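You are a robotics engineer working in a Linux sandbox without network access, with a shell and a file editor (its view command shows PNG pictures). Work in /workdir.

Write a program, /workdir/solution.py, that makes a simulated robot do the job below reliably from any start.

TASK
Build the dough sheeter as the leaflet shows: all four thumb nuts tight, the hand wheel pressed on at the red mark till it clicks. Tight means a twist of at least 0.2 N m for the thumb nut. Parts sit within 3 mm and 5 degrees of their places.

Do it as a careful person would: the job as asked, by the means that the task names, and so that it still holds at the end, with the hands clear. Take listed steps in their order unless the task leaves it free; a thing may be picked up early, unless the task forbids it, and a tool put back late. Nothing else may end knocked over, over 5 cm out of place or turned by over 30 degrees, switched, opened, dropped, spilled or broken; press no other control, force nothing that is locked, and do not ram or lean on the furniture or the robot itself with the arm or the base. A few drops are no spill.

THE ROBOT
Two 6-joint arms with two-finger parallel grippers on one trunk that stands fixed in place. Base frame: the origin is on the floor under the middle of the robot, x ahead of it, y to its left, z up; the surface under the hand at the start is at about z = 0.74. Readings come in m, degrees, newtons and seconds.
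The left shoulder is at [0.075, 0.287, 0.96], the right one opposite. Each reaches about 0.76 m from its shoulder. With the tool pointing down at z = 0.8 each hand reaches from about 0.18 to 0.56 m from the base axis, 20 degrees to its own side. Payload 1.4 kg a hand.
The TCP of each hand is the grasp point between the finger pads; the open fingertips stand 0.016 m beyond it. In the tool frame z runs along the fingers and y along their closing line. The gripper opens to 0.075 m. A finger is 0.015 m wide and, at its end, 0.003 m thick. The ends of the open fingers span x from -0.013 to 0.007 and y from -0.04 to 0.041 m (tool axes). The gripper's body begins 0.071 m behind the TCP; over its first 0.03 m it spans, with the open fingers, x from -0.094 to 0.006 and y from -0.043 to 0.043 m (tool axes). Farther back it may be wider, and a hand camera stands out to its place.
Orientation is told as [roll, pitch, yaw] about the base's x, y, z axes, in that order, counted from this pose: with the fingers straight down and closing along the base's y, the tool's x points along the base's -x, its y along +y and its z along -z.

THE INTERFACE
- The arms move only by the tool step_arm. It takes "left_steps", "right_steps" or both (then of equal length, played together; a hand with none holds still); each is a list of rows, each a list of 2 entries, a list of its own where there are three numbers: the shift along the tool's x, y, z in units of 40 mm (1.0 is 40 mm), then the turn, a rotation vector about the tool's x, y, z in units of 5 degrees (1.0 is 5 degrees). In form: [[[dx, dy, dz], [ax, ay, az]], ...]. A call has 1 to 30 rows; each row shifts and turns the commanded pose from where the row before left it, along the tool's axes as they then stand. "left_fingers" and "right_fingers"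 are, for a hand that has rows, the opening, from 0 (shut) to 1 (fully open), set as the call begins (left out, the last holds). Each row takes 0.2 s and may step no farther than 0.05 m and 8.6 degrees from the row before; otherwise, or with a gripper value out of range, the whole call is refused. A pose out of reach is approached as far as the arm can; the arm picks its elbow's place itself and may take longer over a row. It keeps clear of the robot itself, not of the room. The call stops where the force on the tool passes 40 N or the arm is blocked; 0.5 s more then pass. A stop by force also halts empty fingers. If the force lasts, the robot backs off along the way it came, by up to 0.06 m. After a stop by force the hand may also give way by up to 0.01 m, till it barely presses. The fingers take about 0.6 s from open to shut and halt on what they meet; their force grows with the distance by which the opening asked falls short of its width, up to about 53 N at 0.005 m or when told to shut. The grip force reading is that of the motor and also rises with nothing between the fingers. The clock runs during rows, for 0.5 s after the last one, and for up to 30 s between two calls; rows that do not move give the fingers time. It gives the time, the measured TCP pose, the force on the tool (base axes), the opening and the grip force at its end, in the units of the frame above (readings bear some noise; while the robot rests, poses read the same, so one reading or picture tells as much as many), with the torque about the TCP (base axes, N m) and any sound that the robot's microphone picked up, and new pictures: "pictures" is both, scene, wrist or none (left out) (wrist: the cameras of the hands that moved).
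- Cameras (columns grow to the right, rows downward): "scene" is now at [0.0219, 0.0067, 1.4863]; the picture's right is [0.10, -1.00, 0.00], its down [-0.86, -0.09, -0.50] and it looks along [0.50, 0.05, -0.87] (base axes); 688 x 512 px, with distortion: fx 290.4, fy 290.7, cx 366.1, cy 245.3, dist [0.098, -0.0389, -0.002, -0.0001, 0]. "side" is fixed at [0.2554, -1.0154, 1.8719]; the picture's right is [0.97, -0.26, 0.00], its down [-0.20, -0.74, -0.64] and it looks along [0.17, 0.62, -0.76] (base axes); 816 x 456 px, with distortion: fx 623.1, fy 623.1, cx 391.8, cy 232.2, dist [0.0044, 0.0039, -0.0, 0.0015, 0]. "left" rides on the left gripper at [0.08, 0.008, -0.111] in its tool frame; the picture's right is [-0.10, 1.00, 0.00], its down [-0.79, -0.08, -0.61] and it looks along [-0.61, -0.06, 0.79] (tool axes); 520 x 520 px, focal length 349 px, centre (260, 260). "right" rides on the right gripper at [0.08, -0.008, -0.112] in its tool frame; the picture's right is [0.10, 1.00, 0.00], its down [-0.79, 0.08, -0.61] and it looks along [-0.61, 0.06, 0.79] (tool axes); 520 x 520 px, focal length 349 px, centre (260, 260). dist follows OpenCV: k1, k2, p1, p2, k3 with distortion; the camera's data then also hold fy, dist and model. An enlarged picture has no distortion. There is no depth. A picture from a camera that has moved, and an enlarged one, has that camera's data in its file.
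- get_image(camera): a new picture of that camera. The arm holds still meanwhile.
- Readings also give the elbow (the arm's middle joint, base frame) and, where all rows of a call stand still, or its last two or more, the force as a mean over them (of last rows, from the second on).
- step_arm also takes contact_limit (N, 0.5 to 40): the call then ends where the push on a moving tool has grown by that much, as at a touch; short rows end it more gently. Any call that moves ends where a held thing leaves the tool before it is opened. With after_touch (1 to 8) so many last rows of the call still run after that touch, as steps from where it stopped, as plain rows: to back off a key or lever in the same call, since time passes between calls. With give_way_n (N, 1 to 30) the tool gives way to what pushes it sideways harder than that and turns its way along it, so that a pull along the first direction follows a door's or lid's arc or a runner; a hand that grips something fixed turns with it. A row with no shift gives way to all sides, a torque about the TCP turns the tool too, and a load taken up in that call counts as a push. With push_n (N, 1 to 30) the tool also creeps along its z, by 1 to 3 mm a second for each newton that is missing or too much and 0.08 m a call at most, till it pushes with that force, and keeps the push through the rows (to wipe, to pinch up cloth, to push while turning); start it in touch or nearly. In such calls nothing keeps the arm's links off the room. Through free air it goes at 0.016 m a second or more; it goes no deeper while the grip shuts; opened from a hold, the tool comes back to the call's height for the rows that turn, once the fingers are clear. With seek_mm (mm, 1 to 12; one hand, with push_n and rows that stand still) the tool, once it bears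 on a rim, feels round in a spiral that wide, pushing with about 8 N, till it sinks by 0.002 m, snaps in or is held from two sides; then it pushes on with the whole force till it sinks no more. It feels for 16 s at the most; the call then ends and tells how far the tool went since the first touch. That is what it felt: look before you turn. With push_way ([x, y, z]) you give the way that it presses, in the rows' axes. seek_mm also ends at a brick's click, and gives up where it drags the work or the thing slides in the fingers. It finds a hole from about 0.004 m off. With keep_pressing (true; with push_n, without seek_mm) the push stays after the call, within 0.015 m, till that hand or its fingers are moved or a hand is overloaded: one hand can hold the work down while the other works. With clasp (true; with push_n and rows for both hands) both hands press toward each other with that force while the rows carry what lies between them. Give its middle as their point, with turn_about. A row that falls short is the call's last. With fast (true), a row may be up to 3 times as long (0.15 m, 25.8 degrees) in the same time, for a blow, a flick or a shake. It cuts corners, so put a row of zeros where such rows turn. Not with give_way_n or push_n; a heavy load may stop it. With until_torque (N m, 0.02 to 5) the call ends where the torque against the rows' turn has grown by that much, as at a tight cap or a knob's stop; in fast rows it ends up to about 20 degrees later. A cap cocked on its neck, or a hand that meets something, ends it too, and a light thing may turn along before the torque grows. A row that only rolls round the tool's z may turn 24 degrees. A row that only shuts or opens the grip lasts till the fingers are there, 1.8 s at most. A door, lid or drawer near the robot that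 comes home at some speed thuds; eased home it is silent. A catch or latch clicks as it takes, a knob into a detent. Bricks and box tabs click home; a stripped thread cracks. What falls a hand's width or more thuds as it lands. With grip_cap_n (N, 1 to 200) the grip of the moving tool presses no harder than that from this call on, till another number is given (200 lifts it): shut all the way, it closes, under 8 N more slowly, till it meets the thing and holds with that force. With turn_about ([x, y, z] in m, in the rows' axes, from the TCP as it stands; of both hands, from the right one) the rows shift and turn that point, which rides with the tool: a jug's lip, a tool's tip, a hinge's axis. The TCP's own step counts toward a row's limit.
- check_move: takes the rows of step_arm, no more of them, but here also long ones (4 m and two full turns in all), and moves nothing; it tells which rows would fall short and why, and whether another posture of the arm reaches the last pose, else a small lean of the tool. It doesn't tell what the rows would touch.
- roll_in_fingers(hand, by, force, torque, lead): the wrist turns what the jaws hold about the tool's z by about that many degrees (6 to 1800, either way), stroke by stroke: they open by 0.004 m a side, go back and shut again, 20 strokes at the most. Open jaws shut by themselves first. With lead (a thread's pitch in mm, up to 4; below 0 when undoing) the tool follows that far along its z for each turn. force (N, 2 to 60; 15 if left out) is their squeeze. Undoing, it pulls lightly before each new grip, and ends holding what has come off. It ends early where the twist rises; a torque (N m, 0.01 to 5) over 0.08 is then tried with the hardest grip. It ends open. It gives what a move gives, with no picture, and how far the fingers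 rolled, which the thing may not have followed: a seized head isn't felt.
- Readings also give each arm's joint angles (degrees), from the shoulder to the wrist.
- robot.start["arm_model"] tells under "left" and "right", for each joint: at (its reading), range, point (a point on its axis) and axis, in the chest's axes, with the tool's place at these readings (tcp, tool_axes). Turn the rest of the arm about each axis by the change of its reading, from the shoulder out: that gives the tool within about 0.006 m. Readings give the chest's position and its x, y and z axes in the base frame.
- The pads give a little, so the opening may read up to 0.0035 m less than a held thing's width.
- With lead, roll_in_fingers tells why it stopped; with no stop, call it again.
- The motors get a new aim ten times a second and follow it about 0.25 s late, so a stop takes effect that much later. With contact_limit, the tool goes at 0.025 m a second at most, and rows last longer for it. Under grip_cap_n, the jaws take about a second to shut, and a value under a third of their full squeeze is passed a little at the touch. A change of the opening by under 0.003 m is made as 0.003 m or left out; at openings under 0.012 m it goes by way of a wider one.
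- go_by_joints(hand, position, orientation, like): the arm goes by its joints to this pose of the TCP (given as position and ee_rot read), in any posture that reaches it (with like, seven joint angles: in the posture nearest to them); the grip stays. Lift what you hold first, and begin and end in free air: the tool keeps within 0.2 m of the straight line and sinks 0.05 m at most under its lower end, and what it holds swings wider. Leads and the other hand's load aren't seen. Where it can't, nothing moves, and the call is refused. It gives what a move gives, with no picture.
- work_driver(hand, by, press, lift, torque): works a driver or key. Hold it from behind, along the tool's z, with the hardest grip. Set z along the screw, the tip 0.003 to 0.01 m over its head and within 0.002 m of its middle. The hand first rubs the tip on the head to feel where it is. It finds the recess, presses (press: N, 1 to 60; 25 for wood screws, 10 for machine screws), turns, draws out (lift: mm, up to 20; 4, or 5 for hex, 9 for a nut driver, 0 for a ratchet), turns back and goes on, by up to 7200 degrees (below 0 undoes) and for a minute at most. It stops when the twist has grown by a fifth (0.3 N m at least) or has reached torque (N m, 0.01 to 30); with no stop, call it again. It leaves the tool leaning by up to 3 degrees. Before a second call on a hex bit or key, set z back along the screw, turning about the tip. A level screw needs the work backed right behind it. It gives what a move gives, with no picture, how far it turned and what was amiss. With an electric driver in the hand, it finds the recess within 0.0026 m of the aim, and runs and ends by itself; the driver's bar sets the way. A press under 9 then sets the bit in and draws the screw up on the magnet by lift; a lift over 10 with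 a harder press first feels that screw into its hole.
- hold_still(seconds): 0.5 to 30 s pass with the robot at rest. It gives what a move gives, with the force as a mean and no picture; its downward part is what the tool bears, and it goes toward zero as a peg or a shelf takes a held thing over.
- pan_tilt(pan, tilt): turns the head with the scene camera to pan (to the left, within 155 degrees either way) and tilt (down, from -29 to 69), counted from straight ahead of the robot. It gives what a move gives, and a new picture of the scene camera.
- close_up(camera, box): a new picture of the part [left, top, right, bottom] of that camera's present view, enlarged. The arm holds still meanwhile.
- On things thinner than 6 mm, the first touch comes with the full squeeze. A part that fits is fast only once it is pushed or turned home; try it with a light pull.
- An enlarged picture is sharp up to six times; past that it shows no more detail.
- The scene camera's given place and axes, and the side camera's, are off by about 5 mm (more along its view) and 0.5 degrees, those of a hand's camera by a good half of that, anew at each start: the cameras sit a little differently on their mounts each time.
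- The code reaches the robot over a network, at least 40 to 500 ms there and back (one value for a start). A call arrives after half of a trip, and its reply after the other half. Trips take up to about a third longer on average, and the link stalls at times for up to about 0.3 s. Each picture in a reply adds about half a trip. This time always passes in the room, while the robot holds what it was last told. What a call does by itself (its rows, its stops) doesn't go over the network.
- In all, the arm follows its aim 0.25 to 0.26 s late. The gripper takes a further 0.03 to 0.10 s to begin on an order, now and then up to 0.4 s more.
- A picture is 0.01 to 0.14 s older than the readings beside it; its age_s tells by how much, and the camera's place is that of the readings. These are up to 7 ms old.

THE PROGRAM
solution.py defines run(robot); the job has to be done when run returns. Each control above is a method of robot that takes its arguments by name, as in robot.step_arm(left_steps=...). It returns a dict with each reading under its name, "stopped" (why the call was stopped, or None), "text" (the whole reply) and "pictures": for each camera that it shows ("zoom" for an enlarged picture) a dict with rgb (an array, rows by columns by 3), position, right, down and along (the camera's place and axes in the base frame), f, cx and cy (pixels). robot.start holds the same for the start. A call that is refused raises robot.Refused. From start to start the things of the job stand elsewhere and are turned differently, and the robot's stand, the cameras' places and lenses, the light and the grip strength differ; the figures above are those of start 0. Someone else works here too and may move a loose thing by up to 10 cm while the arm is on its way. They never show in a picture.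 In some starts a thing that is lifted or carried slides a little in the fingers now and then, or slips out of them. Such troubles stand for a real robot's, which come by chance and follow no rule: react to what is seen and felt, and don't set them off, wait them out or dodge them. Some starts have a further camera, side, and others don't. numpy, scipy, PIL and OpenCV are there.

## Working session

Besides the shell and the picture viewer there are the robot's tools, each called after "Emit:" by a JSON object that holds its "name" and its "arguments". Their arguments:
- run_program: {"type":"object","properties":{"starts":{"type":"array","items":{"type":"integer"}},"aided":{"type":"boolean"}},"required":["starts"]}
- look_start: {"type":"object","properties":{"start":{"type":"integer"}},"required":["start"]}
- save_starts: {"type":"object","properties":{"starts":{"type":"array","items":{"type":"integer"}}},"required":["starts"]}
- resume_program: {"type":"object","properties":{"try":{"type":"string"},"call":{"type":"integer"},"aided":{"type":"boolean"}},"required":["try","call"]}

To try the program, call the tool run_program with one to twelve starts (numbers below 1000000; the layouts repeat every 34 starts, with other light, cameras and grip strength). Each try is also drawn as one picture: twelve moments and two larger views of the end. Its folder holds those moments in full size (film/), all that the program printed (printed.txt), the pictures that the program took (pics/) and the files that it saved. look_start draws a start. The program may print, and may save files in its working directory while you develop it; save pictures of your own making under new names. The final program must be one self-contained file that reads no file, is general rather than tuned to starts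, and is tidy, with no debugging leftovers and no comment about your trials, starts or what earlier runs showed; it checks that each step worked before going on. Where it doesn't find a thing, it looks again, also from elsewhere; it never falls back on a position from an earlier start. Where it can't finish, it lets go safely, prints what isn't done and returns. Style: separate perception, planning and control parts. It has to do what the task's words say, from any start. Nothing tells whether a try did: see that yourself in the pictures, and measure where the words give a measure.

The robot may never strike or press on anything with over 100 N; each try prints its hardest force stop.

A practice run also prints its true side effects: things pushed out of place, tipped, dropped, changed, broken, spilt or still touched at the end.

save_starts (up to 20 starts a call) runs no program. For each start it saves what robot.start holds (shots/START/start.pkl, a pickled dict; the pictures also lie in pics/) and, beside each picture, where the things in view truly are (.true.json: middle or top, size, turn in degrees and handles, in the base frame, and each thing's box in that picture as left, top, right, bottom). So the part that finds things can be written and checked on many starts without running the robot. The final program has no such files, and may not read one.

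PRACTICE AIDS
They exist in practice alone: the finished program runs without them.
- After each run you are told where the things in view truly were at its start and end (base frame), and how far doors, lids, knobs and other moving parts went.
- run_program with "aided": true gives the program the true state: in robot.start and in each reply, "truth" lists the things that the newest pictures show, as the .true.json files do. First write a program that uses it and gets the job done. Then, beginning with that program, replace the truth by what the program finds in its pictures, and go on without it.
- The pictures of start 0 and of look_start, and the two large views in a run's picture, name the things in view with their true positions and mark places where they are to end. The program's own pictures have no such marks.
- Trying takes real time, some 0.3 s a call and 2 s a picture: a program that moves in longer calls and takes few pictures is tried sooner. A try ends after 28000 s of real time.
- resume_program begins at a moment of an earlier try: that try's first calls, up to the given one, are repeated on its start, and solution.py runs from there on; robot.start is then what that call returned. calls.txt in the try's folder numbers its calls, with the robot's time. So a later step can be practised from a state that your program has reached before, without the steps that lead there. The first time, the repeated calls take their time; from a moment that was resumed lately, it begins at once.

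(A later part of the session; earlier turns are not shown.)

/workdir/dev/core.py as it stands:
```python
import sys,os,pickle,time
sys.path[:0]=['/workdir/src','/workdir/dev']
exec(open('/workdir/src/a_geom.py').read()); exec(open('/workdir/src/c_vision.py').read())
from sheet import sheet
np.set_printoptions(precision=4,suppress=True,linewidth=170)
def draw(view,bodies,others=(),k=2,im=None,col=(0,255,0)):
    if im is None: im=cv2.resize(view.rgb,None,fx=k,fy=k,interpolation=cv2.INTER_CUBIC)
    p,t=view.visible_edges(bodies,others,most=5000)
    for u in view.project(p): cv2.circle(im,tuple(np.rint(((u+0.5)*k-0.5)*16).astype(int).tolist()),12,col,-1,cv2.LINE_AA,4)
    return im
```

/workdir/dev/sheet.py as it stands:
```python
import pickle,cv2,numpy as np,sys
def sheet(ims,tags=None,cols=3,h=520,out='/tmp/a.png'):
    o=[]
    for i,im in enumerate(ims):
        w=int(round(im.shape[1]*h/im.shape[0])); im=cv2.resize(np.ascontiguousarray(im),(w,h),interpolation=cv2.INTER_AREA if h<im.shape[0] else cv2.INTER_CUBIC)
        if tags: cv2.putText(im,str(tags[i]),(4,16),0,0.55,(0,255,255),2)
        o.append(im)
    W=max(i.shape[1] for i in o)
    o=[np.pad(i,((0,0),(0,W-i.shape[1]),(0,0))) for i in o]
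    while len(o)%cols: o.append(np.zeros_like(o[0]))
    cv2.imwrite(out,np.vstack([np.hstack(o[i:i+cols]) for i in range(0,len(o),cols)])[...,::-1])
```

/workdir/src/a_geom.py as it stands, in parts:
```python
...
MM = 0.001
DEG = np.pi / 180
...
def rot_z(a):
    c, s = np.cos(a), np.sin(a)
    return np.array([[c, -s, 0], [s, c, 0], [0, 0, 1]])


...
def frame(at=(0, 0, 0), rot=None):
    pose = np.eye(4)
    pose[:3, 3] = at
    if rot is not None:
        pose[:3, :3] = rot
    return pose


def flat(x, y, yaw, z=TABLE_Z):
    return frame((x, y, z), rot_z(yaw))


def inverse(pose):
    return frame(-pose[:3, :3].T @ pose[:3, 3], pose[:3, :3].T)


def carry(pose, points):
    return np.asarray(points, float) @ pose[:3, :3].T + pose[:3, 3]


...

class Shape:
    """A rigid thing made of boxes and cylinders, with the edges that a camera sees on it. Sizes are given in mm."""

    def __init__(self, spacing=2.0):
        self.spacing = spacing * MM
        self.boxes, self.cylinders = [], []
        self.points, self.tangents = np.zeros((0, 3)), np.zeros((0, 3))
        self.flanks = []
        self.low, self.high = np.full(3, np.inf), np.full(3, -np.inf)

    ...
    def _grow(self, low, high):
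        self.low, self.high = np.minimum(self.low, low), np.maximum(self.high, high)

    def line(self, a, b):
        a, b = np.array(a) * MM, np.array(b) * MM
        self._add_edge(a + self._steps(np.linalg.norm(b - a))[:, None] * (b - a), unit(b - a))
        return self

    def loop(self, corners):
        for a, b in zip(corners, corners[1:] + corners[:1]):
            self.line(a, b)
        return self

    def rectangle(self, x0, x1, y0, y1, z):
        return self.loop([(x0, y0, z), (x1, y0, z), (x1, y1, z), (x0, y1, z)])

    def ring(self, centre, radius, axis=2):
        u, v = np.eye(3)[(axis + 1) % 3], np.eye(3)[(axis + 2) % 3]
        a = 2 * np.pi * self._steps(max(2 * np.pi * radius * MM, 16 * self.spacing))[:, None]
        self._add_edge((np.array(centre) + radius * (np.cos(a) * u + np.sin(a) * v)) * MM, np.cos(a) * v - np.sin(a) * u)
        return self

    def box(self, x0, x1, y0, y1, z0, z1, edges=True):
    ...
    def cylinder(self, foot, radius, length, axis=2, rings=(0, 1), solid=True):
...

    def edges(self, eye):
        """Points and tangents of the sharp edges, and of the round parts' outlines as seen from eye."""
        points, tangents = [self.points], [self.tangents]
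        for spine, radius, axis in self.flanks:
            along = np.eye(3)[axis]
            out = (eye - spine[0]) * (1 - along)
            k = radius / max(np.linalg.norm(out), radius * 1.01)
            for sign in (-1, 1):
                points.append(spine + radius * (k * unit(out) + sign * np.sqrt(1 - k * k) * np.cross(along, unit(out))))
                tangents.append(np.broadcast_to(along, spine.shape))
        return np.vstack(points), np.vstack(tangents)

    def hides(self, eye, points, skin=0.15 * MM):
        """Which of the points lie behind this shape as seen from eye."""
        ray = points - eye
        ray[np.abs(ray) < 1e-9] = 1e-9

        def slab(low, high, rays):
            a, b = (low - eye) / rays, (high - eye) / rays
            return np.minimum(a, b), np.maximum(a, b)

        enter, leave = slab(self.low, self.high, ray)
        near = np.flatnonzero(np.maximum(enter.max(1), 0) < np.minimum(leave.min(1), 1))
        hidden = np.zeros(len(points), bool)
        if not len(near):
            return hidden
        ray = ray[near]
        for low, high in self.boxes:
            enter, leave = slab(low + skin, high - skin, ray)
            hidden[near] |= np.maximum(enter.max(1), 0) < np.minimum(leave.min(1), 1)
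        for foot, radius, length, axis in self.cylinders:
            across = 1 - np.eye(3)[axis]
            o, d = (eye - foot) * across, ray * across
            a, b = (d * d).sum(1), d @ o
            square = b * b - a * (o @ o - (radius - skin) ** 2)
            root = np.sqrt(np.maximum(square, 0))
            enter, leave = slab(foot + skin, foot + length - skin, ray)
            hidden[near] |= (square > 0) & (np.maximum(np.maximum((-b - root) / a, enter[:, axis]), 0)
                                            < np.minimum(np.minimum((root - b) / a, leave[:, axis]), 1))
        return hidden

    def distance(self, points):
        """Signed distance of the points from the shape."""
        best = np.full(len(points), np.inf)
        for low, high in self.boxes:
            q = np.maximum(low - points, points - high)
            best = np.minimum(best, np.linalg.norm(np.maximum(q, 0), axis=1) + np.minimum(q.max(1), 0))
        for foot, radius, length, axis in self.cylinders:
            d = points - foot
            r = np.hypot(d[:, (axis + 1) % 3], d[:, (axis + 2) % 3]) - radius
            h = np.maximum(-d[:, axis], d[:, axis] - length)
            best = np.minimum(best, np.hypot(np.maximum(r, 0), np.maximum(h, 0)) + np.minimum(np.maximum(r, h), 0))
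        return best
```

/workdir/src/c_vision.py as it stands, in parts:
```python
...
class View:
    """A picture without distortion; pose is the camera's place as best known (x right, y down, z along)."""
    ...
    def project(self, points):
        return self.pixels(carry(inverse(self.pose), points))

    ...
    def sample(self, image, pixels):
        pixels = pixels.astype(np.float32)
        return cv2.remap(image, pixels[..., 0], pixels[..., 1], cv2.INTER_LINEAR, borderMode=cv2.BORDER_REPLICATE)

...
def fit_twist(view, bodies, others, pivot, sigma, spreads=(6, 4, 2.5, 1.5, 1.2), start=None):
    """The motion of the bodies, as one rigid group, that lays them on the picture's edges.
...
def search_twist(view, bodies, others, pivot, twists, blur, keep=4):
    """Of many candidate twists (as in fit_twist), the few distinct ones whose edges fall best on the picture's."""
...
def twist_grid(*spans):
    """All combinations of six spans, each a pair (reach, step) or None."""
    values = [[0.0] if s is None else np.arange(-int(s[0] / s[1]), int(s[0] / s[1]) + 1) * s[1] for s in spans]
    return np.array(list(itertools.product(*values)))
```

Emit:
{"name": "run_program", "arguments": {"starts": [2,7,12,14]}}

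```text
start 2: the program ran to its end; ended at 120 s after 46 calls; force stops 0; side effects: none; picture: runs/007_start2/film.png
truly, at the start (base frame, m): sheeter base middle [0.45, 0.22, 0.804], turned -90.0 degrees; bearing block middle [0.51, -0.25, 0.758], turned -121.0 degrees; bearing block middle [0.312, 0.003, 0.758], turned 152.0 degrees; bearing block middle [0.428, -0.325, 0.758], turned -170.0 degrees; bearing block middle [0.3, -0.097, 0.758], turned -28.0 degrees; gap spacer middle [0.731, -0.036, 0.744], turned -169.0 degrees; clamp bar middle [0.411, 0.05, 0.748], turned -97.0 degrees; dough board middle [0.61, 0.23, 0.749], turned 82.0 degrees; gap spacer middle [0.433, -0.052, 0.744], turned -30.0 degrees; clamp bar middle [0.387, -0.161, 0.748], turned -2.0 degrees; dough board middle [0.57, 0.02, 0.749], turned -173.0 degrees; plain roller middle [0.452, 0.493, 0.766], turned -88.0 degrees; drive roller middle [0.47, 0.415, 0.766], turned -88.0 degrees; roller guard middle [0.506, 0.622, 0.754], turned -178.0 degrees; thumb nut middle [0.308, 0.354, 0.747], turned 72.0 degrees; thumb nut middle [0.292, 0.278, 0.747], turned -129.0 degrees
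truly, at the end (base frame, m): sheeter base middle [0.45, 0.22, 0.804], turned -90.0 degrees; bearing block middle [0.51, -0.25, 0.758], turned -121.0 degrees; bearing block middle [0.312, 0.003, 0.758], turned 152.0 degrees; bearing block middle [0.428, -0.325, 0.758], turned -170.0 degrees; bearing block middle [0.3, -0.097, 0.758], turned -28.0 degrees; gap spacer middle [0.731, -0.036, 0.744], turned -169.0 degrees; clamp bar middle [0.411, 0.05, 0.748], turned -97.0 degrees; dough board middle [0.61, 0.23, 0.749], turned 82.0 degrees; gap spacer middle [0.433, -0.052, 0.744], turned -30.0 degrees; clamp bar middle [0.387, -0.161, 0.748], turned -2.0 degrees; dough board middle [0.57, 0.02, 0.749], turned -173.0 degrees; plain roller middle [0.452, 0.493, 0.766], turned -88.0 degrees; drive roller middle [0.47, 0.415, 0.766], turned -88.0 degrees; roller guard middle [0.506, 0.622, 0.754], turned -178.0 degrees; thumb nut middle [0.308, 0.354, 0.747], turned 72.0 degrees; thumb nut middle [0.292, 0.278, 0.747], turned -129.0 degrees
None
left 49.4 to [0.5166 0.1155 0.936 ] at [0.5171, 0.1158, 0.937] [-6.8, -19.3, 29.4] F [-2.4, 1.5, -0.9] w 0.075 0.0 None
left 52.0 to [0.4503 0.3709 0.9475] at [0.4497, 0.3699, 0.9488] [1.5, -9.4, -18.7] F [1.8, 0.8, 0.1] w 0.0264 0.1 None
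left 54.4 to [0.5    0.2499 0.9433] at [0.5006, 0.25, 0.944] [0.4, -10.5, -60.3] F [-2.8, 1.1, -0.3] w 0.0 38.6 None
left 56.4 to [0.4498 0.3775 0.9344] at [0.4493, 0.3799, 0.9336] [10.8, -1.8, -90.2] F [0.2, -0.9, -0.4] w 0.0446 0.1 None
left 58.0 to [0.5266 0.3719 0.9537] at [0.5294, 0.372, 0.9549] [12.8, -4.6, -95.2] F [-2.5, -0.5, -0.4] w 0.0746 0.1 None
left 61.5 to [0.4376 0.2976 0.9517] at [0.4358, 0.2956, 0.9503] [2.8, -29.3, -16.5] F [1.5, 0.6, 1.4] w 0.0267 0.1 None
right 73.2 to [ 0.4587 -0.1893  0.9484] at [0.4596, -0.1895, 0.9478] [10.4, -23.2, -64.5] F [1.6, -0.4, 0.6] w 0.075 0.0 None
right 75.0 to [ 0.5048 -0.2862  0.8803] at [0.5066, -0.2872, 0.8789] [0.4, -16.4, -43.0] F [-1.8, -0.2, -0.6] w 0.0259 0.0 None
right 79.8 to [ 0.3656 -0.1782  0.9212] at [0.3636, -0.1793, 0.9228] [-14.1, -15.7, 88.6] F [-2.0, 0.5, -0.8] w 0.0 44.1 None
right 85.9 to [ 0.3718 -0.2619  0.8798] at [0.3715, -0.2598, 0.8809] [7.7, -8.3, -99.1] F [0.4, 0.4, -0.2] w 0.045 0.0 None
right 88.1 to [ 0.4497 -0.2652  0.8647] at [0.4509, -0.2665, 0.8648] [0.3, -6.1, -60.4] F [-1.5, 0.2, -0.1] w 0.075 0.0 None
right 91.3 to [ 0.5247 -0.2634  0.8929] at [0.5247, -0.2651, 0.8914] [-0.6, -41.7, 3.0] F [1.9, 0.3, -0.9] w 0.0259 0.1 None
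right 93.1 to [ 0.4989 -0.2551  0.8808] at [0.4988, -0.2548, 0.882] [-3.4, -27.9, 17.2] F [-1.4, 0.1, 0.8] w 0.0 43.8 None
right 95.7 to [ 0.3605 -0.0144  0.9403] at [0.3584, -0.0144, 0.9371] [-5.6, -33.6, 29.3] F [0.4, 1.7, 0.1] w 0.045 0.1 None
right 99.0 to [ 0.4963 -0.1982  0.9385] at [0.4969, -0.1987, 0.9424] [6.1, -29.1, -62.0] F [-1.8, -1.2, -1.4] w 0.075 0.1 None
right 101.4 to [ 0.3655 -0.0111  0.9321] at [0.365, -0.0097, 0.9302] [5.4, -35.3, -39.7] F [0.2, -1.2, 0.2] w 0.0267 0.1 None
right 104.9 to [ 0.529  -0.3381  0.8641] at [0.529, -0.34, 0.8646] [-6.3, -42.9, 23.6] F [0.5, 0.1, -0.5] w 0.0 43.7 None
right 107.1 to [ 0.3542 -0.3172  0.8852] at [0.3561, -0.3165, 0.8859] [-1.2, -26.9, 17.1] F [0.4, -0.6, 0.1] w 0.0453 0.2 None
right 111.1 to [ 0.5022 -0.2133  0.8945] at [0.5015, -0.2124, 0.8959] [5.2, -4.4, -90.1] F [-1.1, -0.5, 0.0] w 0.075 0.1 None
right 113.8 to [ 0.5266 -0.2891  0.8609] at [0.5259, -0.2874, 0.859] [3.8, -23.7, -44.0] F [-2.1, -0.1, 0.0] w 0.0267 0.1 None
121.35384941101074

start 7: the program ran to its end; ended at 108 s after 45 calls; force stops 0; side effects: none; picture: runs/007_start7/film.png
truly, at the start (base frame, m): sheeter base middle [0.407, 0.132, 0.804], turned -88.0 degrees; bearing block middle [0.3, -0.051, 0.758], turned 122.0 degrees; bearing block middle [0.415, -0.079, 0.758], turned 48.0 degrees; bearing block middle [0.523, -0.144, 0.758], turned 93.0 degrees; bearing block middle [0.28, -0.31, 0.758], turned 55.0 degrees; gap spacer middle [0.381, -0.327, 0.744], turned 97.0 degrees; clamp bar middle [0.277, -0.178, 0.748], turned -112.0 degrees; dough board middle [0.579, 0.178, 0.749], turned -73.0 degrees; gap spacer middle [0.636, -0.045, 0.744], turned 173.0 degrees; clamp bar middle [0.419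, -0.221, 0.748], turned -109.0 degrees; dough board middle [0.566, -0.018, 0.749], turned -96.0 degrees; plain roller middle [0.456, 0.412, 0.766], turned -100.0 degrees; drive roller middle [0.457, 0.333, 0.766], turned -100.0 degrees; roller guard middle [0.435, 0.59, 0.754], turned -11.0 degrees; thumb nut middle [0.238, 0.26, 0.747], turned -161.0 degrees; thumb nut middle [0.261, 0.177, 0.747], turned -123.0 degrees
truly, at the end (base frame, m): sheeter base middle [0.407, 0.132, 0.804], turned -88.0 degrees; bearing block middle [0.3, -0.051, 0.758], turned 122.0 degrees; bearing block middle [0.415, -0.079, 0.758], turned 48.0 degrees; bearing block middle [0.523, -0.144, 0.758], turned 93.0 degrees; bearing block middle [0.28, -0.31, 0.758], turned 55.0 degrees; gap spacer middle [0.381, -0.327, 0.744], turned 97.0 degrees; clamp bar middle [0.277, -0.178, 0.748], turned -112.0 degrees; dough board middle [0.579, 0.178, 0.749], turned -73.0 degrees; gap spacer middle [0.636, -0.045, 0.744], turned 173.0 degrees; clamp bar middle [0.419, -0.221, 0.748], turned -109.0 degrees; dough board middle [0.566, -0.018, 0.749], turned -96.0 degrees; plain roller middle [0.456, 0.412, 0.766], turned -100.0 degrees; drive roller middle [0.457, 0.333, 0.766], turned -100.0 degrees; roller guard middle [0.435, 0.59, 0.754], turned -11.0 degrees; thumb nut middle [0.238, 0.26, 0.747], turned -161.0 degrees; thumb nut middle [0.261, 0.177, 0.747], turned -123.0 degrees
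 None
left 42.4 to [0.4951 0.3215 0.9244] at [0.4957, 0.3209, 0.9255] [5.3, -6.2, -47.6] F [-2.9, -0.4, -1.1] w 0.0746 0.1 None
left 44.3 to [0.351  0.2143 0.9339] at [0.3509, 0.2154, 0.9331] [1.8, -10.4, -77.3] F [0.9, 0.6, -0.3] w 0.0262 0.1 None
left 47.7 to [0.4198 0.0992 0.9369] at [0.4199, 0.099, 0.9379] [-3.0, -33.5, 16.8] F [-1.1, 1.7, -0.5] w 0.0 43.3 None
left 50.6 to [0.5278 0.2429 0.9528] at [0.527, 0.243, 0.9527] [10.8, -24.7, -57.1] F [-0.6, -0.6, -0.5] w 0.0452 0.0 None
left 52.7 to [0.4276 0.0131 0.9274] at [0.4265, 0.0128, 0.9285] [1.9, -20.2, -13.5] F [-0.7, 0.4, -0.6] w 0.075 0.0 None
left 55.6 to [0.4511 0.2357 0.9381] at [0.4515, 0.2362, 0.9373] [5.0, -0.7, -85.3] F [-0.7, 0.3, -0.9] w 0.0259 0.1 None
right 67.0 to [ 0.5661 -0.3298  0.8684] at [0.5669, -0.329, 0.8716] [-0.4, -13.9, 5.9] F [-3.3, 0.1, 0.3] w 0.075 0.1 None
right 69.7 to [0.4339 0.0256 0.9281] at [0.4328, 0.0242, 0.926] [-2.1, -15.2, 12.2] F [-1.6, -0.7, -1.2] w 0.0258 0.1 None
right 71.2 to [ 0.4149 -0.0863  0.9532] at [0.4147, -0.0856, 0.9533] [-4.2, -12.4, 30.7] F [1.0, 1.2, 0.3] w 0.0 45.4 None
right 73.4 to [ 0.3817 -0.0104  0.9435] at [0.3809, -0.01, 0.9455] [4.8, -12.0, -20.8] F [1.6, 0.7, 0.0] w 0.0452 0.0 None
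right 76.0 to [ 0.5233 -0.1792  0.9497] at [0.5223, -0.182, 0.9478] [-3.4, -35.1, 27.5] F [2.2, 0.4, -0.6] w 0.075 0.1 None
right 78.7 to [ 0.4775 -0.308   0.8965] at [0.4795, -0.3077, 0.8983] [5.2, -24.0, -39.7] F [0.6, -0.2, 0.6] w 0.0262 0.0 None
right 80.8 to [ 0.3829 -0.1734  0.9437] at [0.3837, -0.1727, 0.9428] [1.2, -27.4, -48.4] F [0.9, 0.3, -0.4] w 0.0 43.3 None
right 82.8 to [ 0.4235 -0.1874  0.9576] at [0.4225, -0.1888, 0.9587] [9.6, -1.0, -84.4] F [-1.4, -0.7, -0.8] w 0.0448 0.0 None
right 87.5 to [ 0.5187 -0.1968  0.9373] at [0.5179, -0.1962, 0.937] [-8.7, -35.3, 53.5] F [1.4, -1.1, 0.8] w 0.0748 0.0 None
right 89.7 to [ 0.5248 -0.3144  0.8626] at [0.5257, -0.3149, 0.8627] [-6.5, -20.5, 101.5] F [1.0, 0.9, -1.0] w 0.0259 0.0 None
right 94.3 to [ 0.5634 -0.1959  0.9247] at [0.5623, -0.1963, 0.924] [8.3, -19.5, -34.0] F [-2.9, -0.1, -1.0] w 0.0 44.7 None
right 96.2 to [ 0.4956 -0.1052  0.9485] at [0.4955, -0.1037, 0.9473] [12.0, -16.2, -67.9] F [2.2, 1.3, -0.6] w 0.0454 0.0 None
right 98.6 to [ 0.3517 -0.2758  0.8708] at [0.352, -0.278, 0.8726] [11.3, -30.6, -50.1] F [0.4, 0.8, -1.1] w 0.075 0.1 None
right 101.7 to [ 0.5513 -0.0078  0.9294] at [0.549, -0.0057, 0.9306] [-2.3, -31.7, 14.8] F [-2.1, -1.4, -1.8] w 0.0264 0.1 None
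114.16680026054382

start 12: the program ran to its end; ended at 125 s after 46 calls; force stops 0; side effects: none; picture: runs/007_start12/film.png
truly, at the start (base frame, m): sheeter base middle [0.44, 0.113, 0.804], turned -81.0 degrees; bearing block middle [0.282, 0.014, 0.758], turned -3.0 degrees; bearing block middle [0.302, -0.1, 0.758], turned -4.0 degrees; bearing block middle [0.287, -0.303, 0.758], turned 13.0 degrees; bearing block middle [0.387, -0.234, 0.758], turned -88.0 degrees; gap spacer middle [0.403, -0.101, 0.744], turned -83.0 degrees; clamp bar middle [0.37, -0.314, 0.748], turned -54.0 degrees; dough board middle [0.593, 0.223, 0.749], turned -90.0 degrees; gap spacer middle [0.381, -0.168, 0.744], turned -113.0 degrees; clamp bar middle [0.5, -0.295, 0.748], turned 83.0 degrees; dough board middle [0.6, 0.025, 0.749], turned -90.0 degrees; plain roller middle [0.468, 0.447, 0.766], turned -88.0 degrees; drive roller middle [0.486, 0.37, 0.766], turned -88.0 degrees; roller guard middle [0.567, 0.597, 0.754], turned 9.0 degrees; thumb nut middle [0.278, 0.351, 0.747], turned 107.0 degrees; thumb nut middle [0.287, 0.264, 0.747], turned 62.0 degrees
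truly, at the end (base frame, m): sheeter base middle [0.44, 0.113, 0.804], turned -81.0 degrees; bearing block middle [0.282, 0.014, 0.758], turned -3.0 degrees; bearing block middle [0.302, -0.1, 0.758], turned -4.0 degrees; bearing block middle [0.287, -0.303, 0.758], turned 13.0 degrees; bearing block middle [0.387, -0.234, 0.758], turned -88.0 degrees; gap spacer middle [0.403, -0.101, 0.744], turned -83.0 degrees; clamp bar middle [0.37, -0.314, 0.748], turned -54.0 degrees; dough board middle [0.593, 0.223, 0.749], turned -90.0 degrees; gap spacer middle [0.381, -0.168, 0.744], turned -113.0 degrees; clamp bar middle [0.5, -0.295, 0.748], turned 83.0 degrees; dough board middle [0.6, 0.025, 0.749], turned -90.0 degrees; plain roller middle [0.468, 0.447, 0.766], turned -88.0 degrees; drive roller middle [0.486, 0.37, 0.766], turned -88.0 degrees; roller guard middle [0.567, 0.597, 0.754], turned 9.0 degrees; thumb nut middle [0.278, 0.351, 0.747], turned 107.0 degrees; thumb nut middle [0.287, 0.264, 0.747], turned 62.0 degrees
8.0 to [0.4017 0.1763 0.9439] at [0.4041, 0.1767, 0.9448] [13.4, -12.4, -66.5] F [0.5, 0.3, 0.3] w 0.0749 0.1 None
left 52.8 to [0.3969 0.2991 0.9502] at [0.3964, 0.2976, 0.9482] [-12.9, -24.0, 82.7] F [-1.8, 0.4, -0.4] w 0.0265 0.1 None
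left 55.6 to [0.5103 0.1883 0.9243] at [0.5112, 0.19, 0.926] [-2.0, -29.1, 12.2] F [-1.6, 0.8, 0.9] w 0.0 44.4 None
left 58.2 to [0.3723 0.4314 0.9459] at [0.3749, 0.4314, 0.944] [-5.2, -17.4, 73.2] F [1.0, 0.6, -0.4] w 0.0455 0.0 None
left 63.1 to [0.5084 0.366  0.9256] at [0.5064, 0.3665, 0.9264] [15.1, -22.3, -82.4] F [-1.9, -0.5, -0.5] w 0.0749 0.0 None
left 64.9 to [0.4399 0.4094 0.9281] at [0.4398, 0.4102, 0.927] [13.0, -34.9, -53.9] F [1.6, 0.5, 1.0] w 0.0265 0.1 None
right 77.4 to [ 0.3748 -0.2667  0.8827] at [0.3756, -0.2661, 0.8826] [-8.6, -3.1, 99.8] F [-1.0, -0.3, 0.7] w 0.0749 0.0 None
right 79.2 to [ 0.4793 -0.3494  0.8604] at [0.48, -0.3481, 0.8611] [-4.7, -23.9, 84.9] F [-0.8, 0.1, 0.3] w 0.0263 0.0 None
right 84.2 to [ 0.4105 -0.0976  0.9208] at [0.4085, -0.0981, 0.9195] [8.1, -34.7, -50.2] F [-0.1, 0.5, -0.7] w 0.0 41.5 None
right 88.2 to [ 0.3912 -0.004   0.9382] at [0.3901, -0.0054, 0.9378] [-4.6, -26.9, 65.7] F [0.6, 0.6, 0.4] w 0.045 0.1 None
right 93.6 to [ 0.435  -0.2753  0.8739] at [0.4366, -0.2738, 0.8735] [0.1, -16.2, -98.9] F [-2.5, -0.5, -0.1] w 0.0749 0.0 None
right 97.4 to [ 0.5707 -0.2616  0.8824] at [0.5683, -0.2617, 0.8835] [-0.6, -33.5, 3.0] F [-2.0, -1.0, -0.3] w 0.0268 0.1 None
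right 100.2 to [ 0.3519 -0.0673  0.9349] at [0.3519, -0.0688, 0.9328] [11.8, -20.9, -51.6] F [0.4, -0.2, -0.6] w 0.0 44.8 None
right 104.0 to [ 0.4654 -0.0312  0.9268] at [0.4655, -0.0319, 0.9267] [-6.4, -27.2, 58.2] F [-0.2, 0.6, 0.1] w 0.045 0.2 None
right 105.6 to [ 0.4128 -0.1352  0.9369] at [0.4146, -0.1347, 0.9363] [-3.8, -13.3, 55.9] F [1.1, 0.5, 0.5] w 0.0749 0.0 None
right 107.4 to [ 0.4081 -0.0065  0.9218] at [0.4047, -0.0092, 0.9207] [-7.6, -1.6, 77.5] F [-2.6, -3.0, -0.1] w 0.0263 0.1 None
right 109.0 to [0.4168 0.0362 0.944 ] at [0.4175, 0.0381, 0.9443] [-10.0, -23.7, 82.4] F [1.5, -0.1, 0.6] w 0.0 42.4 None
right 114.1 to [ 0.4042 -0.3319  0.8842] at [0.4044, -0.3313, 0.8836] [8.1, -10.1, -81.7] F [0.9, 0.7, 0.2] w 0.0452 0.1 None
right 116.5 to [ 0.3826 -0.2499  0.8978] at [0.3822, -0.2485, 0.8966] [0.3, -15.8, -36.3] F [1.4, 0.0, 0.0] w 0.0749 0.0 None
right 118.3 to [ 0.5435 -0.2593  0.8684] at [0.5442, -0.2621, 0.8677] [6.3, -14.3, -68.2] F [-1.9, -0.3, -0.1] w 0.026 0.0 None
129.62049746513367

start 14: the program ran to its end; ended at 113 s after 46 calls; force stops 0; side effects: none; picture: runs/007_start14/film.png
truly, at the start (base frame, m): sheeter base middle [0.49, 0.212, 0.804], turned -89.0 degrees; bearing block middle [0.345, -0.074, 0.758], turned 73.0 degrees; bearing block middle [0.52, -0.252, 0.758], turned -98.0 degrees; bearing block middle [0.507, -0.16, 0.758], turned 54.0 degrees; bearing block middle [0.42, -0.182, 0.758], turned -166.0 degrees; gap spacer middle [0.457, -0.075, 0.744], turned 53.0 degrees; clamp bar middle [0.461, 0.005, 0.748], turned 107.0 degrees; dough board middle [0.655, 0.272, 0.749], turned -88.0 degrees; gap spacer middle [0.359, 0.011, 0.744], turned 75.0 degrees; clamp bar middle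 [0.633, -0.087, 0.748], turned 77.0 degrees; dough board middle [0.646, 0.069, 0.749], turned -93.0 degrees; plain roller middle [0.531, 0.492, 0.766], turned -88.0 degrees; drive roller middle [0.548, 0.414, 0.766], turned -88.0 degrees; roller guard middle [0.49, 0.681, 0.754], turned 105.0 degrees; thumb nut middle [0.359, 0.374, 0.747], turned -42.0 degrees; thumb nut middle [0.32, 0.25, 0.747], turned -136.0 degrees
truly, at the end (base frame, m): sheeter base middle [0.49, 0.212, 0.804], turned -89.0 degrees; bearing block middle [0.345, -0.074, 0.758], turned 73.0 degrees; bearing block middle [0.52, -0.252, 0.758], turned -98.0 degrees; bearing block middle [0.507, -0.16, 0.758], turned 54.0 degrees; bearing block middle [0.42, -0.182, 0.758], turned -166.0 degrees; gap spacer middle [0.457, -0.075, 0.744], turned 53.0 degrees; clamp bar middle [0.461, 0.005, 0.748], turned 107.0 degrees; dough board middle [0.655, 0.272, 0.749], turned -88.0 degrees; gap spacer middle [0.359, 0.011, 0.744], turned 75.0 degrees; clamp bar middle [0.633, -0.087, 0.748], turned 77.0 degrees; dough board middle [0.646, 0.069, 0.749], turned -93.0 degrees; plain roller middle [0.531, 0.492, 0.766], turned -88.0 degrees; drive roller middle [0.548, 0.414, 0.766], turned -88.0 degrees; roller guard middle [0.49, 0.681, 0.754], turned 105.0 degrees; thumb nut middle [0.359, 0.374, 0.747], turned -42.0 degrees; thumb nut middle [0.32, 0.25, 0.747], turned -136.0 degrees
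.0 None
left 40.1 to [0.3567 0.1035 0.9454] at [0.357, 0.1011, 0.9448] [-0.6, -31.1, 6.4] F [0.6, -1.2, 0.0] w 0.075 0.1 None
left 43.5 to [0.3636 0.2583 0.9464] at [0.3626, 0.26, 0.9461] [1.7, -26.7, -73.2] F [0.3, -0.5, 0.3] w 0.0264 0.0 None
left 48.3 to [0.3659 0.2086 0.9311] at [0.3654, 0.207, 0.9302] [-13.5, -35.9, 55.4] F [0.2, 0.4, 1.2] w 0.0 36.5 None
left 52.5 to [0.4497 0.2235 0.9504] at [0.4492, 0.2241, 0.9521] [1.8, -24.0, -66.9] F [1.2, 0.4, -0.6] w 0.0452 0.1 None
left 55.9 to [0.369  0.2098 0.9418] at [0.3682, 0.2094, 0.9415] [-0.9, -9.3, 23.7] F [2.1, -0.7, 0.6] w 0.075 0.0 None
left 57.8 to [0.4345 0.1178 0.9561] at [0.435, 0.1167, 0.956] [-9.1, -33.5, 51.7] F [-1.7, 1.1, -0.6] w 0.026 0.0 None
right 69.3 to [ 0.5509 -0.1961  0.9388] at [0.5503, -0.1958, 0.9403] [-4.3, -13.7, 60.4] F [-4.0, -0.3, -0.8] w 0.075 0.1 None
right 71.3 to [ 0.4771 -0.088   0.9324] at [0.478, -0.0868, 0.9307] [-17.0, -28.1, 96.4] F [1.6, -0.2, 0.9] w 0.0261 0.0 None
right 73.6 to [ 0.5045 -0.0068  0.9498] at [0.5041, -0.0081, 0.951] [-6.4, -27.5, 38.0] F [-2.2, -2.1, -0.7] w 0.0 39.9 None
right 76.1 to [ 0.541  -0.2552  0.8788] at [0.5399, -0.2556, 0.8811] [-6.5, -0.1, 90.5] F [2.3, -0.1, 0.8] w 0.0452 0.1 None
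right 81.4 to [ 0.5904 -0.2969  0.8691] at [0.592, -0.2961, 0.8693] [11.4, -23.4, -76.9] F [2.2, 0.6, 0.5] w 0.075 0.0 None
right 84.4 to [ 0.5517 -0.3177  0.8997] at [0.5523, -0.3174, 0.8986] [-0.2, -15.3, -0.7] F [2.8, -0.2, 0.4] w 0.0261 0.1 None
right 86.8 to [ 0.4995 -0.3081  0.8865] at [0.4982, -0.3095, 0.8862] [2.0, -15.1, -51.0] F [-2.0, -1.1, -0.1] w 0.0 40.0 None
right 89.2 to [ 0.5327 -0.2315  0.8864] at [0.5335, -0.2303, 0.8865] [13.5, -9.0, -100.6] F [-0.9, -0.6, -0.4] w 0.0446 0.0 None
right 93.0 to [ 0.3711 -0.1989  0.9509] at [0.3701, -0.1993, 0.9514] [-1.5, -40.2, 5.1] F [0.6, 0.1, 0.4] w 0.0746 0.0 None
right 94.9 to [ 0.4736 -0.2473  0.8605] at [0.4744, -0.2482, 0.8604] [4.4, -22.0, -27.8] F [-2.0, 1.1, 0.4] w 0.0267 0.1 None
right 98.3 to [ 0.563  -0.1774  0.9311] at [0.5635, -0.1785, 0.9309] [-8.5, -24.1, 66.4] F [-0.2, 0.5, 0.4] w 0.0 41.0 None
right 100.6 to [0.4541 0.0733 0.9537] at [0.4525, 0.074, 0.9536] [-1.4, -31.2, 19.8] F [-2.0, -2.5, -0.9] w 0.0447 0.0 None
right 103.5 to [ 0.5725 -0.3236  0.8984] at [0.5714, -0.3243, 0.8969] [-0.8, -36.0, 3.9] F [2.5, 0.5, -0.1] w 0.0747 0.1 None
right 106.6 to [ 0.5242 -0.1436  0.9573] at [0.5269, -0.1423, 0.9597] [-14.3, -24.1, 84.6] F [2.9, 0.5, 0.2] w 0.0267 0.1 None
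118.73473000526428
```

```bash
df -h /workdir | tail -1; du -sh /workdir
```

```text
/dev/vda        252G  1.8G   80G   3% /
405M	/workdir
```

```bash
cd /workdir/dev; cat > t4.py <<'E'
from core import *
def ortho(views,z=0.74,px=0.001):
    xs=np.arange(0.85,0.15,-px); ys=np.arange(0.85,-0.65,-px)
    P=np.dstack([np.repeat(xs[:,None],len(ys),1),np.repeat(ys[None],len(xs),0),np.full((len(xs),len(ys)),z)])
    out=np.zeros(P.shape,np.float32); best=np.zeros(P.shape[:2])
    for v in views:
        u=v.project(P.reshape(-1,3)).reshape(*P.shape[:2],2)
        w=np.minimum(u,v.size-1-u).min(2); im=v.sample(v.smooth,u)
        m=w>best; out[m]=im[m]; best[m]=w[m]
    return out
ims=[]
for s in (2,7,12,14):
    L=pickle.load(open(f'/workdir/runs/007_start{s}/log.pkl','rb'))
    V=[View(p) for t,p,r in L if t.startswith('s_')]; print(V[0].f,[int(np.median(v.rgb)) for v in V])
    ims.append(ortho(V).astype(np.uint8))
sheet(ims,None,2,470)
E
python3 t4.py
```

```text
1156.9 [159, 135, 169, 181, 172, 165, 192, 187]
1162.5 [80, 71, 80, 101, 83, 78, 85, 101]
1159.6 [139, 127, 130, 150, 141, 129, 139, 149]
1156.4 [96, 78, 93, 94, 102, 96, 113, 115]
```

View /tmp/a.png

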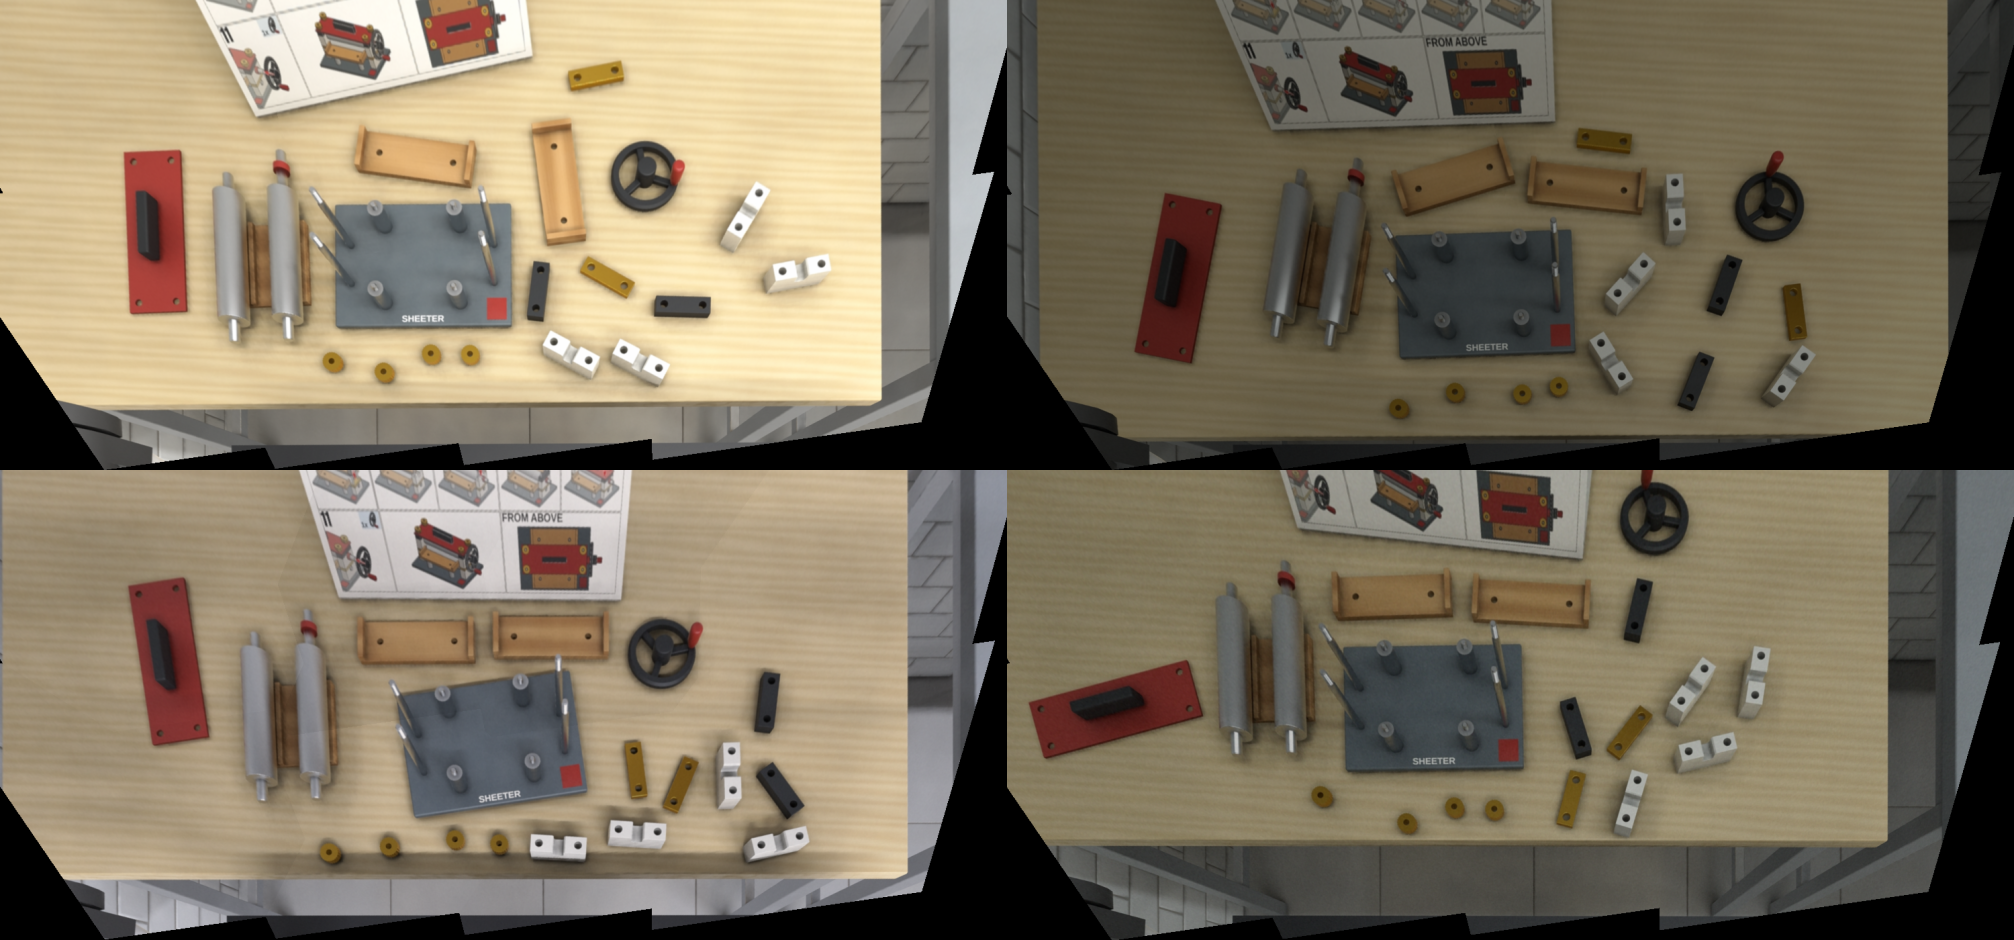

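```bash
cd /workdir; cat > src/b_parts.py <<'E'


# ======================================================================================
# The kit: shapes (long side along x, foot at z = 0) and places on the base
# ======================================================================================

CORNERS = list(itertools.product((-1, 1), (-1, 1)))
STUD_X, STUD_Y, STUD_TOP = 28, 105, 128
POST_X, POST_Y, POST_TOP, PIN_TOP = 56, 55, 52, 59


def base_shape():
    shape = Shape(3).box(-89.6, 89.6, -129.5, 129.5, 0, 10).rectangle(-81.6, -49.6, -125.5, -93.5, 10)
    shape.spacing = 1.5 * MM
    for a, b in CORNERS:
        shape.cylinder((a * POST_X, b * POST_Y, 10), 11, POST_TOP - 10.3, rings=(1,))
        shape.cylinder((a * POST_X, b * POST_Y, POST_TOP), 3.9, PIN_TOP - POST_TOP - 1, rings=())
        shape.cylinder((a * STUD_X, b * STUD_Y, 10), 5, 98, rings=())
        shape.cylinder((a * STUD_X, b * STUD_Y, 109), 4, STUD_TOP - 110, rings=())
        shape.ring((a * STUD_X, b * STUD_Y, STUD_TOP), 3)
    return shape


def block_shape():
    shape = Shape(1.5).box(-40, 40, -12, 12, 0, 21, False).rectangle(-40, 40, -12, 12, 0)
    for a in (-1, 1):
        shape.box(*sorted((a * 7.8, a * 40)), -12, 12, 0, 36, False).ring((a * STUD_X, 0, 36), 5.2)
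        shape.loop([(a * 8.2, -12, 36), (a * 40, -12, 36), (a * 40, 12, 36), (a * 8.2, 12, 36)])
        shape.line((-4, a * 12, 21), (4, a * 12, 21))
        for b in (-12, 12):
            shape.line((a * 40, b, 0), (a * 40, b, 36)).line((a * 7.8, b, 25), (a * 7.8, b, 34))
    return shape


def bar_shape(height):
    shape = Shape(1.5).box(-40, 40, -12, 12, 0.2, height - 0.2)
    return shape.ring((STUD_X, 0, height), 5.4).ring((-STUD_X, 0, height), 5.4)


def board_shape():
    shape = Shape(2).box(-85, 85, -29, 29, 0, 8, False).rectangle(-85, 85, -29, 29, 0.3)
    for a in (-1, 1):
        lip = sorted((a * 85, a * 77.2))
        shape.box(*lip, -29, 29, 8, 18, False).rectangle(*lip, -29, 29, 17.7).ring((a * POST_Y, 0, 7.9), 4.4)
        shape.line((a * 77.2, -29, 8), (a * 77.2, 29, 8)).line((-77, a * 29, 7.8), (77, a * 29, 7.8))
        for b in (-29, 29):
            shape.line((a * 85, b, 0), (a * 85, b, 18))
    return shape


def guard_shape():
    shape = Shape(2.5).box(-120, 120, -42, 42, 0.2, 3.8).box(-44.3, 44.3, -7.9, 7.9, 4, 27)
    for a, b in CORNERS:
        shape.ring((a * STUD_Y, b * STUD_X, 4), 5.3)
    return shape


def nut_shape():
    return Shape(1.5).cylinder((0, 0, 0), 13.2, 14).ring((0, 0, 14), 4)


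def roller_shape(driven):
    """A roller's origin lies on its axis; the red collar is at +x."""
    shape = Shape(2.5).cylinder((-90.5, 0, 0), 20, 181, 0).cylinder((-120.5, 0, 0), 6.9, 30, 0, rings=(0,))
    shape.cylinder((90.5, 0, 0), 6.9, 30, 0, rings=() if driven else (1,))
    if driven:
        shape.cylinder((120.5, 0, 0), 10.8, 9, 0).cylinder((129.5, 0, 0), 6.9, 19.5, 0, rings=(1,))
    return shape


def wheel_shape():
    shape = Shape(2).ring((0, 0, 10.6), 49.1).ring((0, 0, 2), 49.9).ring((0, 0, 10.6), 39).ring((0, 0, 2), 39)
    shape.cylinder((0, 0, 0), 13.5, 25.3, rings=(1,)).cylinder((44, 0, 16), 8.2, 27, rings=(1,))
    for k, side in itertools.product(range(3), (-4.5, 4.5)):
        shape.line(rot_z(k * 120 * DEG) @ (15, side, 8.3), rot_z(k * 120 * DEG) @ (38, side, 8.3))
    shape.box(0, 40, -4.4, 4.4, 1, 8.2, False)
    return shape.hoop(44.5, 5.2, 1, 11)


def cradle_shape():
    shape = Shape(3).box(-60, 60, -64, 64, 0, 6, False)
    for y in (-61, -18, 18, 61):
        shape.box(-60, 60, y - 3, y + 3, 0, 14, False)
    return shape


BASE, CRADLE = base_shape(), cradle_shape()
SHAPES = {'base': BASE, 'block': block_shape(), 'spacer': bar_shape(8), 'clamp': bar_shape(16),
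          'board': board_shape(), 'guard': guard_shape(), 'nut': nut_shape(), 'wheel': wheel_shape(),
          'plain': roller_shape(False), 'drive': roller_shape(True)}
E
python3 - <<'E'
s=open('/workdir/src/a_geom.py').read()
s=s.replace("        self.boxes, self.cylinders = [], []\n","        self.boxes, self.cylinders, self.hoops = [], [], []\n")
s=s.replace("    def edges(self, eye):",'''    def hoop(self, radius, half, z0, z1):
        """A solid ring about the z axis, without edges of its own."""
        self.hoops.append(np.array([radius, half, z0, z1]) * MM)
        self._grow(np.array([-radius - half, -radius - half, z0]) * MM, np.array([radius + half, radius + half, z1]) * MM)
        return self

    def edges(self, eye):''')
s=s.replace("        return hidden\n\n    def distance",'''        for radius, half, z0, z1 in self.hoops:
            for z in np.linspace(z0 + MM, z1 - MM, 3):
                t = (z - eye[2]) / ray[:, 2]
                hidden[near] |= (t > 0) & (t < 1) & (np.abs(np.hypot(*(eye[:2] + t[:, None] * ray[:, :2]).T) - radius) < half)
        return hidden

    def distance''')
s=s.replace('''            r = np.hypot(d[:, (axis + 1) % 3], d[:, (axis + 2) % 3]) - radius
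            h = np.maximum(-d[:, axis], d[:, axis] - length)
            best = np.minimum(best, np.hypot(np.maximum(r, 0), np.maximum(h, 0)) + np.minimum(np.maximum(r, h), 0))
        return best''','''            best = np.minimum(best, corner_distance(np.hypot(d[:, (axis + 1) % 3], d[:, (axis + 2) % 3]) - radius,
                                                    np.maximum(-d[:, axis], d[:, axis] - length)))
        for radius, half, z0, z1 in self.hoops:
            best = np.minimum(best, corner_distance(np.abs(np.hypot(points[:, 0], points[:, 1]) - radius) - half,
                                                    np.maximum(z0 - points[:, 2], points[:, 2] - z1)))
        return best''')
s=s.replace("class Shape:",'''def corner_distance(a, b):
    return np.hypot(np.maximum(a, 0), np.maximum(b, 0)) + np.minimum(np.maximum(a, b), 0)


class Shape:''')
open('/workdir/src/a_geom.py','w').write(s)
E
cd dev; sed -i "s#^exec(open('/workdir/src/a_geom.py.*#import glob\nexec(compile(''.join(open(f).read() for f in sorted(glob.glob('/workdir/src/*.py'))),'/workdir/dev/_all.py','exec'))\nopen('/workdir/dev/_all.py','w').write(''.join(open(f).read() for f in sorted(glob.glob('/workdir/src/*.py'))))#" core.py
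cat >> core.py <<'E'
import json
KIND={'sheeter base':'base','bearing block':'block','gap spacer':'spacer','clamp bar':'clamp','dough board':'board','plain roller':'plain','drive roller':'drive','roller guard':'guard','thumb nut':'nut','hand wheel':'wheel'}
def truth(s):
    th={}
    for f in glob.glob(f'/workdir/shots/{s}/pics/*.true.json'):
        for t in json.load(open(f))['things']: th[(t['name'],tuple(t['centre']))]=t
    out=[]
    for (n,c),t in sorted(th.items()):
        k=KIND[n]; a=(t['yaw']+(0 if k in('board','guard') else 90))*DEG
        p=flat(c[0],c[1],a,0.766 if k in('plain','drive') else 0.74)
        if k=='drive': p=p@frame((-0.0145,0,0))
        out.append((k,p))
    return out
E
cat > t5.py <<'E'
from core import *
probe={'base':(0,0,10),'block':(18,0,36),'spacer':(0,0,8),'clamp':(0,0,16),'board':(0,0,8),'plain':(0,0,20),'drive':(0,0,20),'guard':(80,0,4),'nut':(9,0,14)}
from collections import defaultdict
D=defaultdict(list)
for s in (2,7,12,14):
    L=pickle.load(open(f'/workdir/runs/007_start{s}/log.pkl','rb'))
    V=[View(p) for t,p,r in L if t.startswith('s_')]
    T=truth(s); B=[(SHAPES[k],p) for k,p in T]
    for v in V:
        tw=search_twist(v,B,(),v.pose,twist_grid(None,None,None,(.025,.002),(.025,.002),None),3)[0]
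        mo,_=fit_twist(v,B,(),v.pose,[.005]*3+[.01]*3,start=tw); v.pose=inverse(mo)@v.pose
    v=V[2]; lg=np.log(v.smooth+4).reshape(-1,3); tab=np.median(lg[(lg[:,0]-lg[:,2])>0.15],0)
    print(s,np.exp(tab))
    for k,p in T:
        X=carry(p,np.array([probe[k]])*MM)
        v=max(V,key=lambda v:np.minimum(v.project(X),v.size-v.project(X)).min())
        c=np.log(v.sample(v.smooth,v.project(X)[None])[0,0]+4)-tab
        D[k].append((s,c[1],c[0]-c[1],c[2]-c[1]))
for k in D:
    d=np.array(D[k]); print(k.ljust(7),*[np.round(d[d[:,0]==s,1:].mean(0),2) for s in (2,7,12,14)])
# leaflet
def leaflet(W=210,L=300,lean=35,t=2):
    c,s=np.sin(lean*DEG)*L,np.cos(lean*DEG)*L
    return Shape(5).loop([(0,-W,t),(0,W,t),(c,W,s+t),(c,-W,s+t)])
c=json.load(open('/workdir/runs/003_start0/pics/003_zoom.json')); c['rgb']=cv2.imread('/workdir/runs/003_start0/pics/003_zoom.png'); v=View(c)
from scipy.optimize import least_squares
def res(x):
    W,Ln,le=x[3:]; cc,ss=np.sin(le)*Ln,np.cos(le)*Ln
    return (v.project(carry(flat(*x[:3]),[(0,-W,.002),(0,W,.002),(cc,W,ss),(cc,-W,ss)]))-[(598,395),(163,440),(129,116),(589,84)]).ravel()
r=least_squares(res,[.75,0,0,.2,.3,.5]); print(r.x,r.x[5]/DEG,r.fun)
E
python3 t5.py
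```

```text
2 [234.3336 212.2271 167.2886]
7 [112.1647 102.4868  78.9412]
12 [165.3972 148.5475 121.3489]
14 [145.0641 133.9711 105.2766]
block   [ 0.2  -0.1   0.24] [ 0.3  -0.1   0.21] [ 0.37 -0.09  0.21] [ 0.27 -0.09  0.21]
clamp   [-0.97 -0.11  0.24] [-0.99 -0.12  0.25] [-0.98 -0.13  0.26] [-1.1  -0.15  0.27]
board   [-0.13  0.13 -0.16] [-0.15  0.13 -0.18] [-0.12  0.13 -0.15] [-0.17  0.13 -0.17]
drive   [-0.23 -0.1   0.22] [-0.25 -0.11  0.24] [-0.08 -0.11  0.25] [-0.27 -0.12  0.23]
spacer  [-0.42  0.15 -0.85] [-0.57  0.19 -1.07] [-0.5   0.2  -0.89] [-0.49  0.17 -0.9 ]
plain   [-0.24 -0.1   0.23] [-0.26 -0.11  0.22] [-0.04 -0.12  0.24] [-0.24 -0.12  0.22]
guard   [-1.1   0.81  0.12] [-1.19  0.9   0.12] [-1.03  0.77  0.18] [-1.1   0.78  0.12]
base    [-0.49 -0.17  0.27] [-0.51 -0.19  0.29] [-0.39 -0.18  0.3 ] [-0.57 -0.19  0.29]
nut     [-0.49  0.15 -0.85] [-0.48  0.16 -0.98] [-0.38  0.15 -0.82] [-0.54  0.17 -0.88]
[ 0.7232 -0.0393  0.1347  0.2109  0.3029  0.5278] 30.243516858603304 [-0.1239  0.0929 -0.5235 -0.033   0.5262  0.4814  0.0866 -0.559 ]
```

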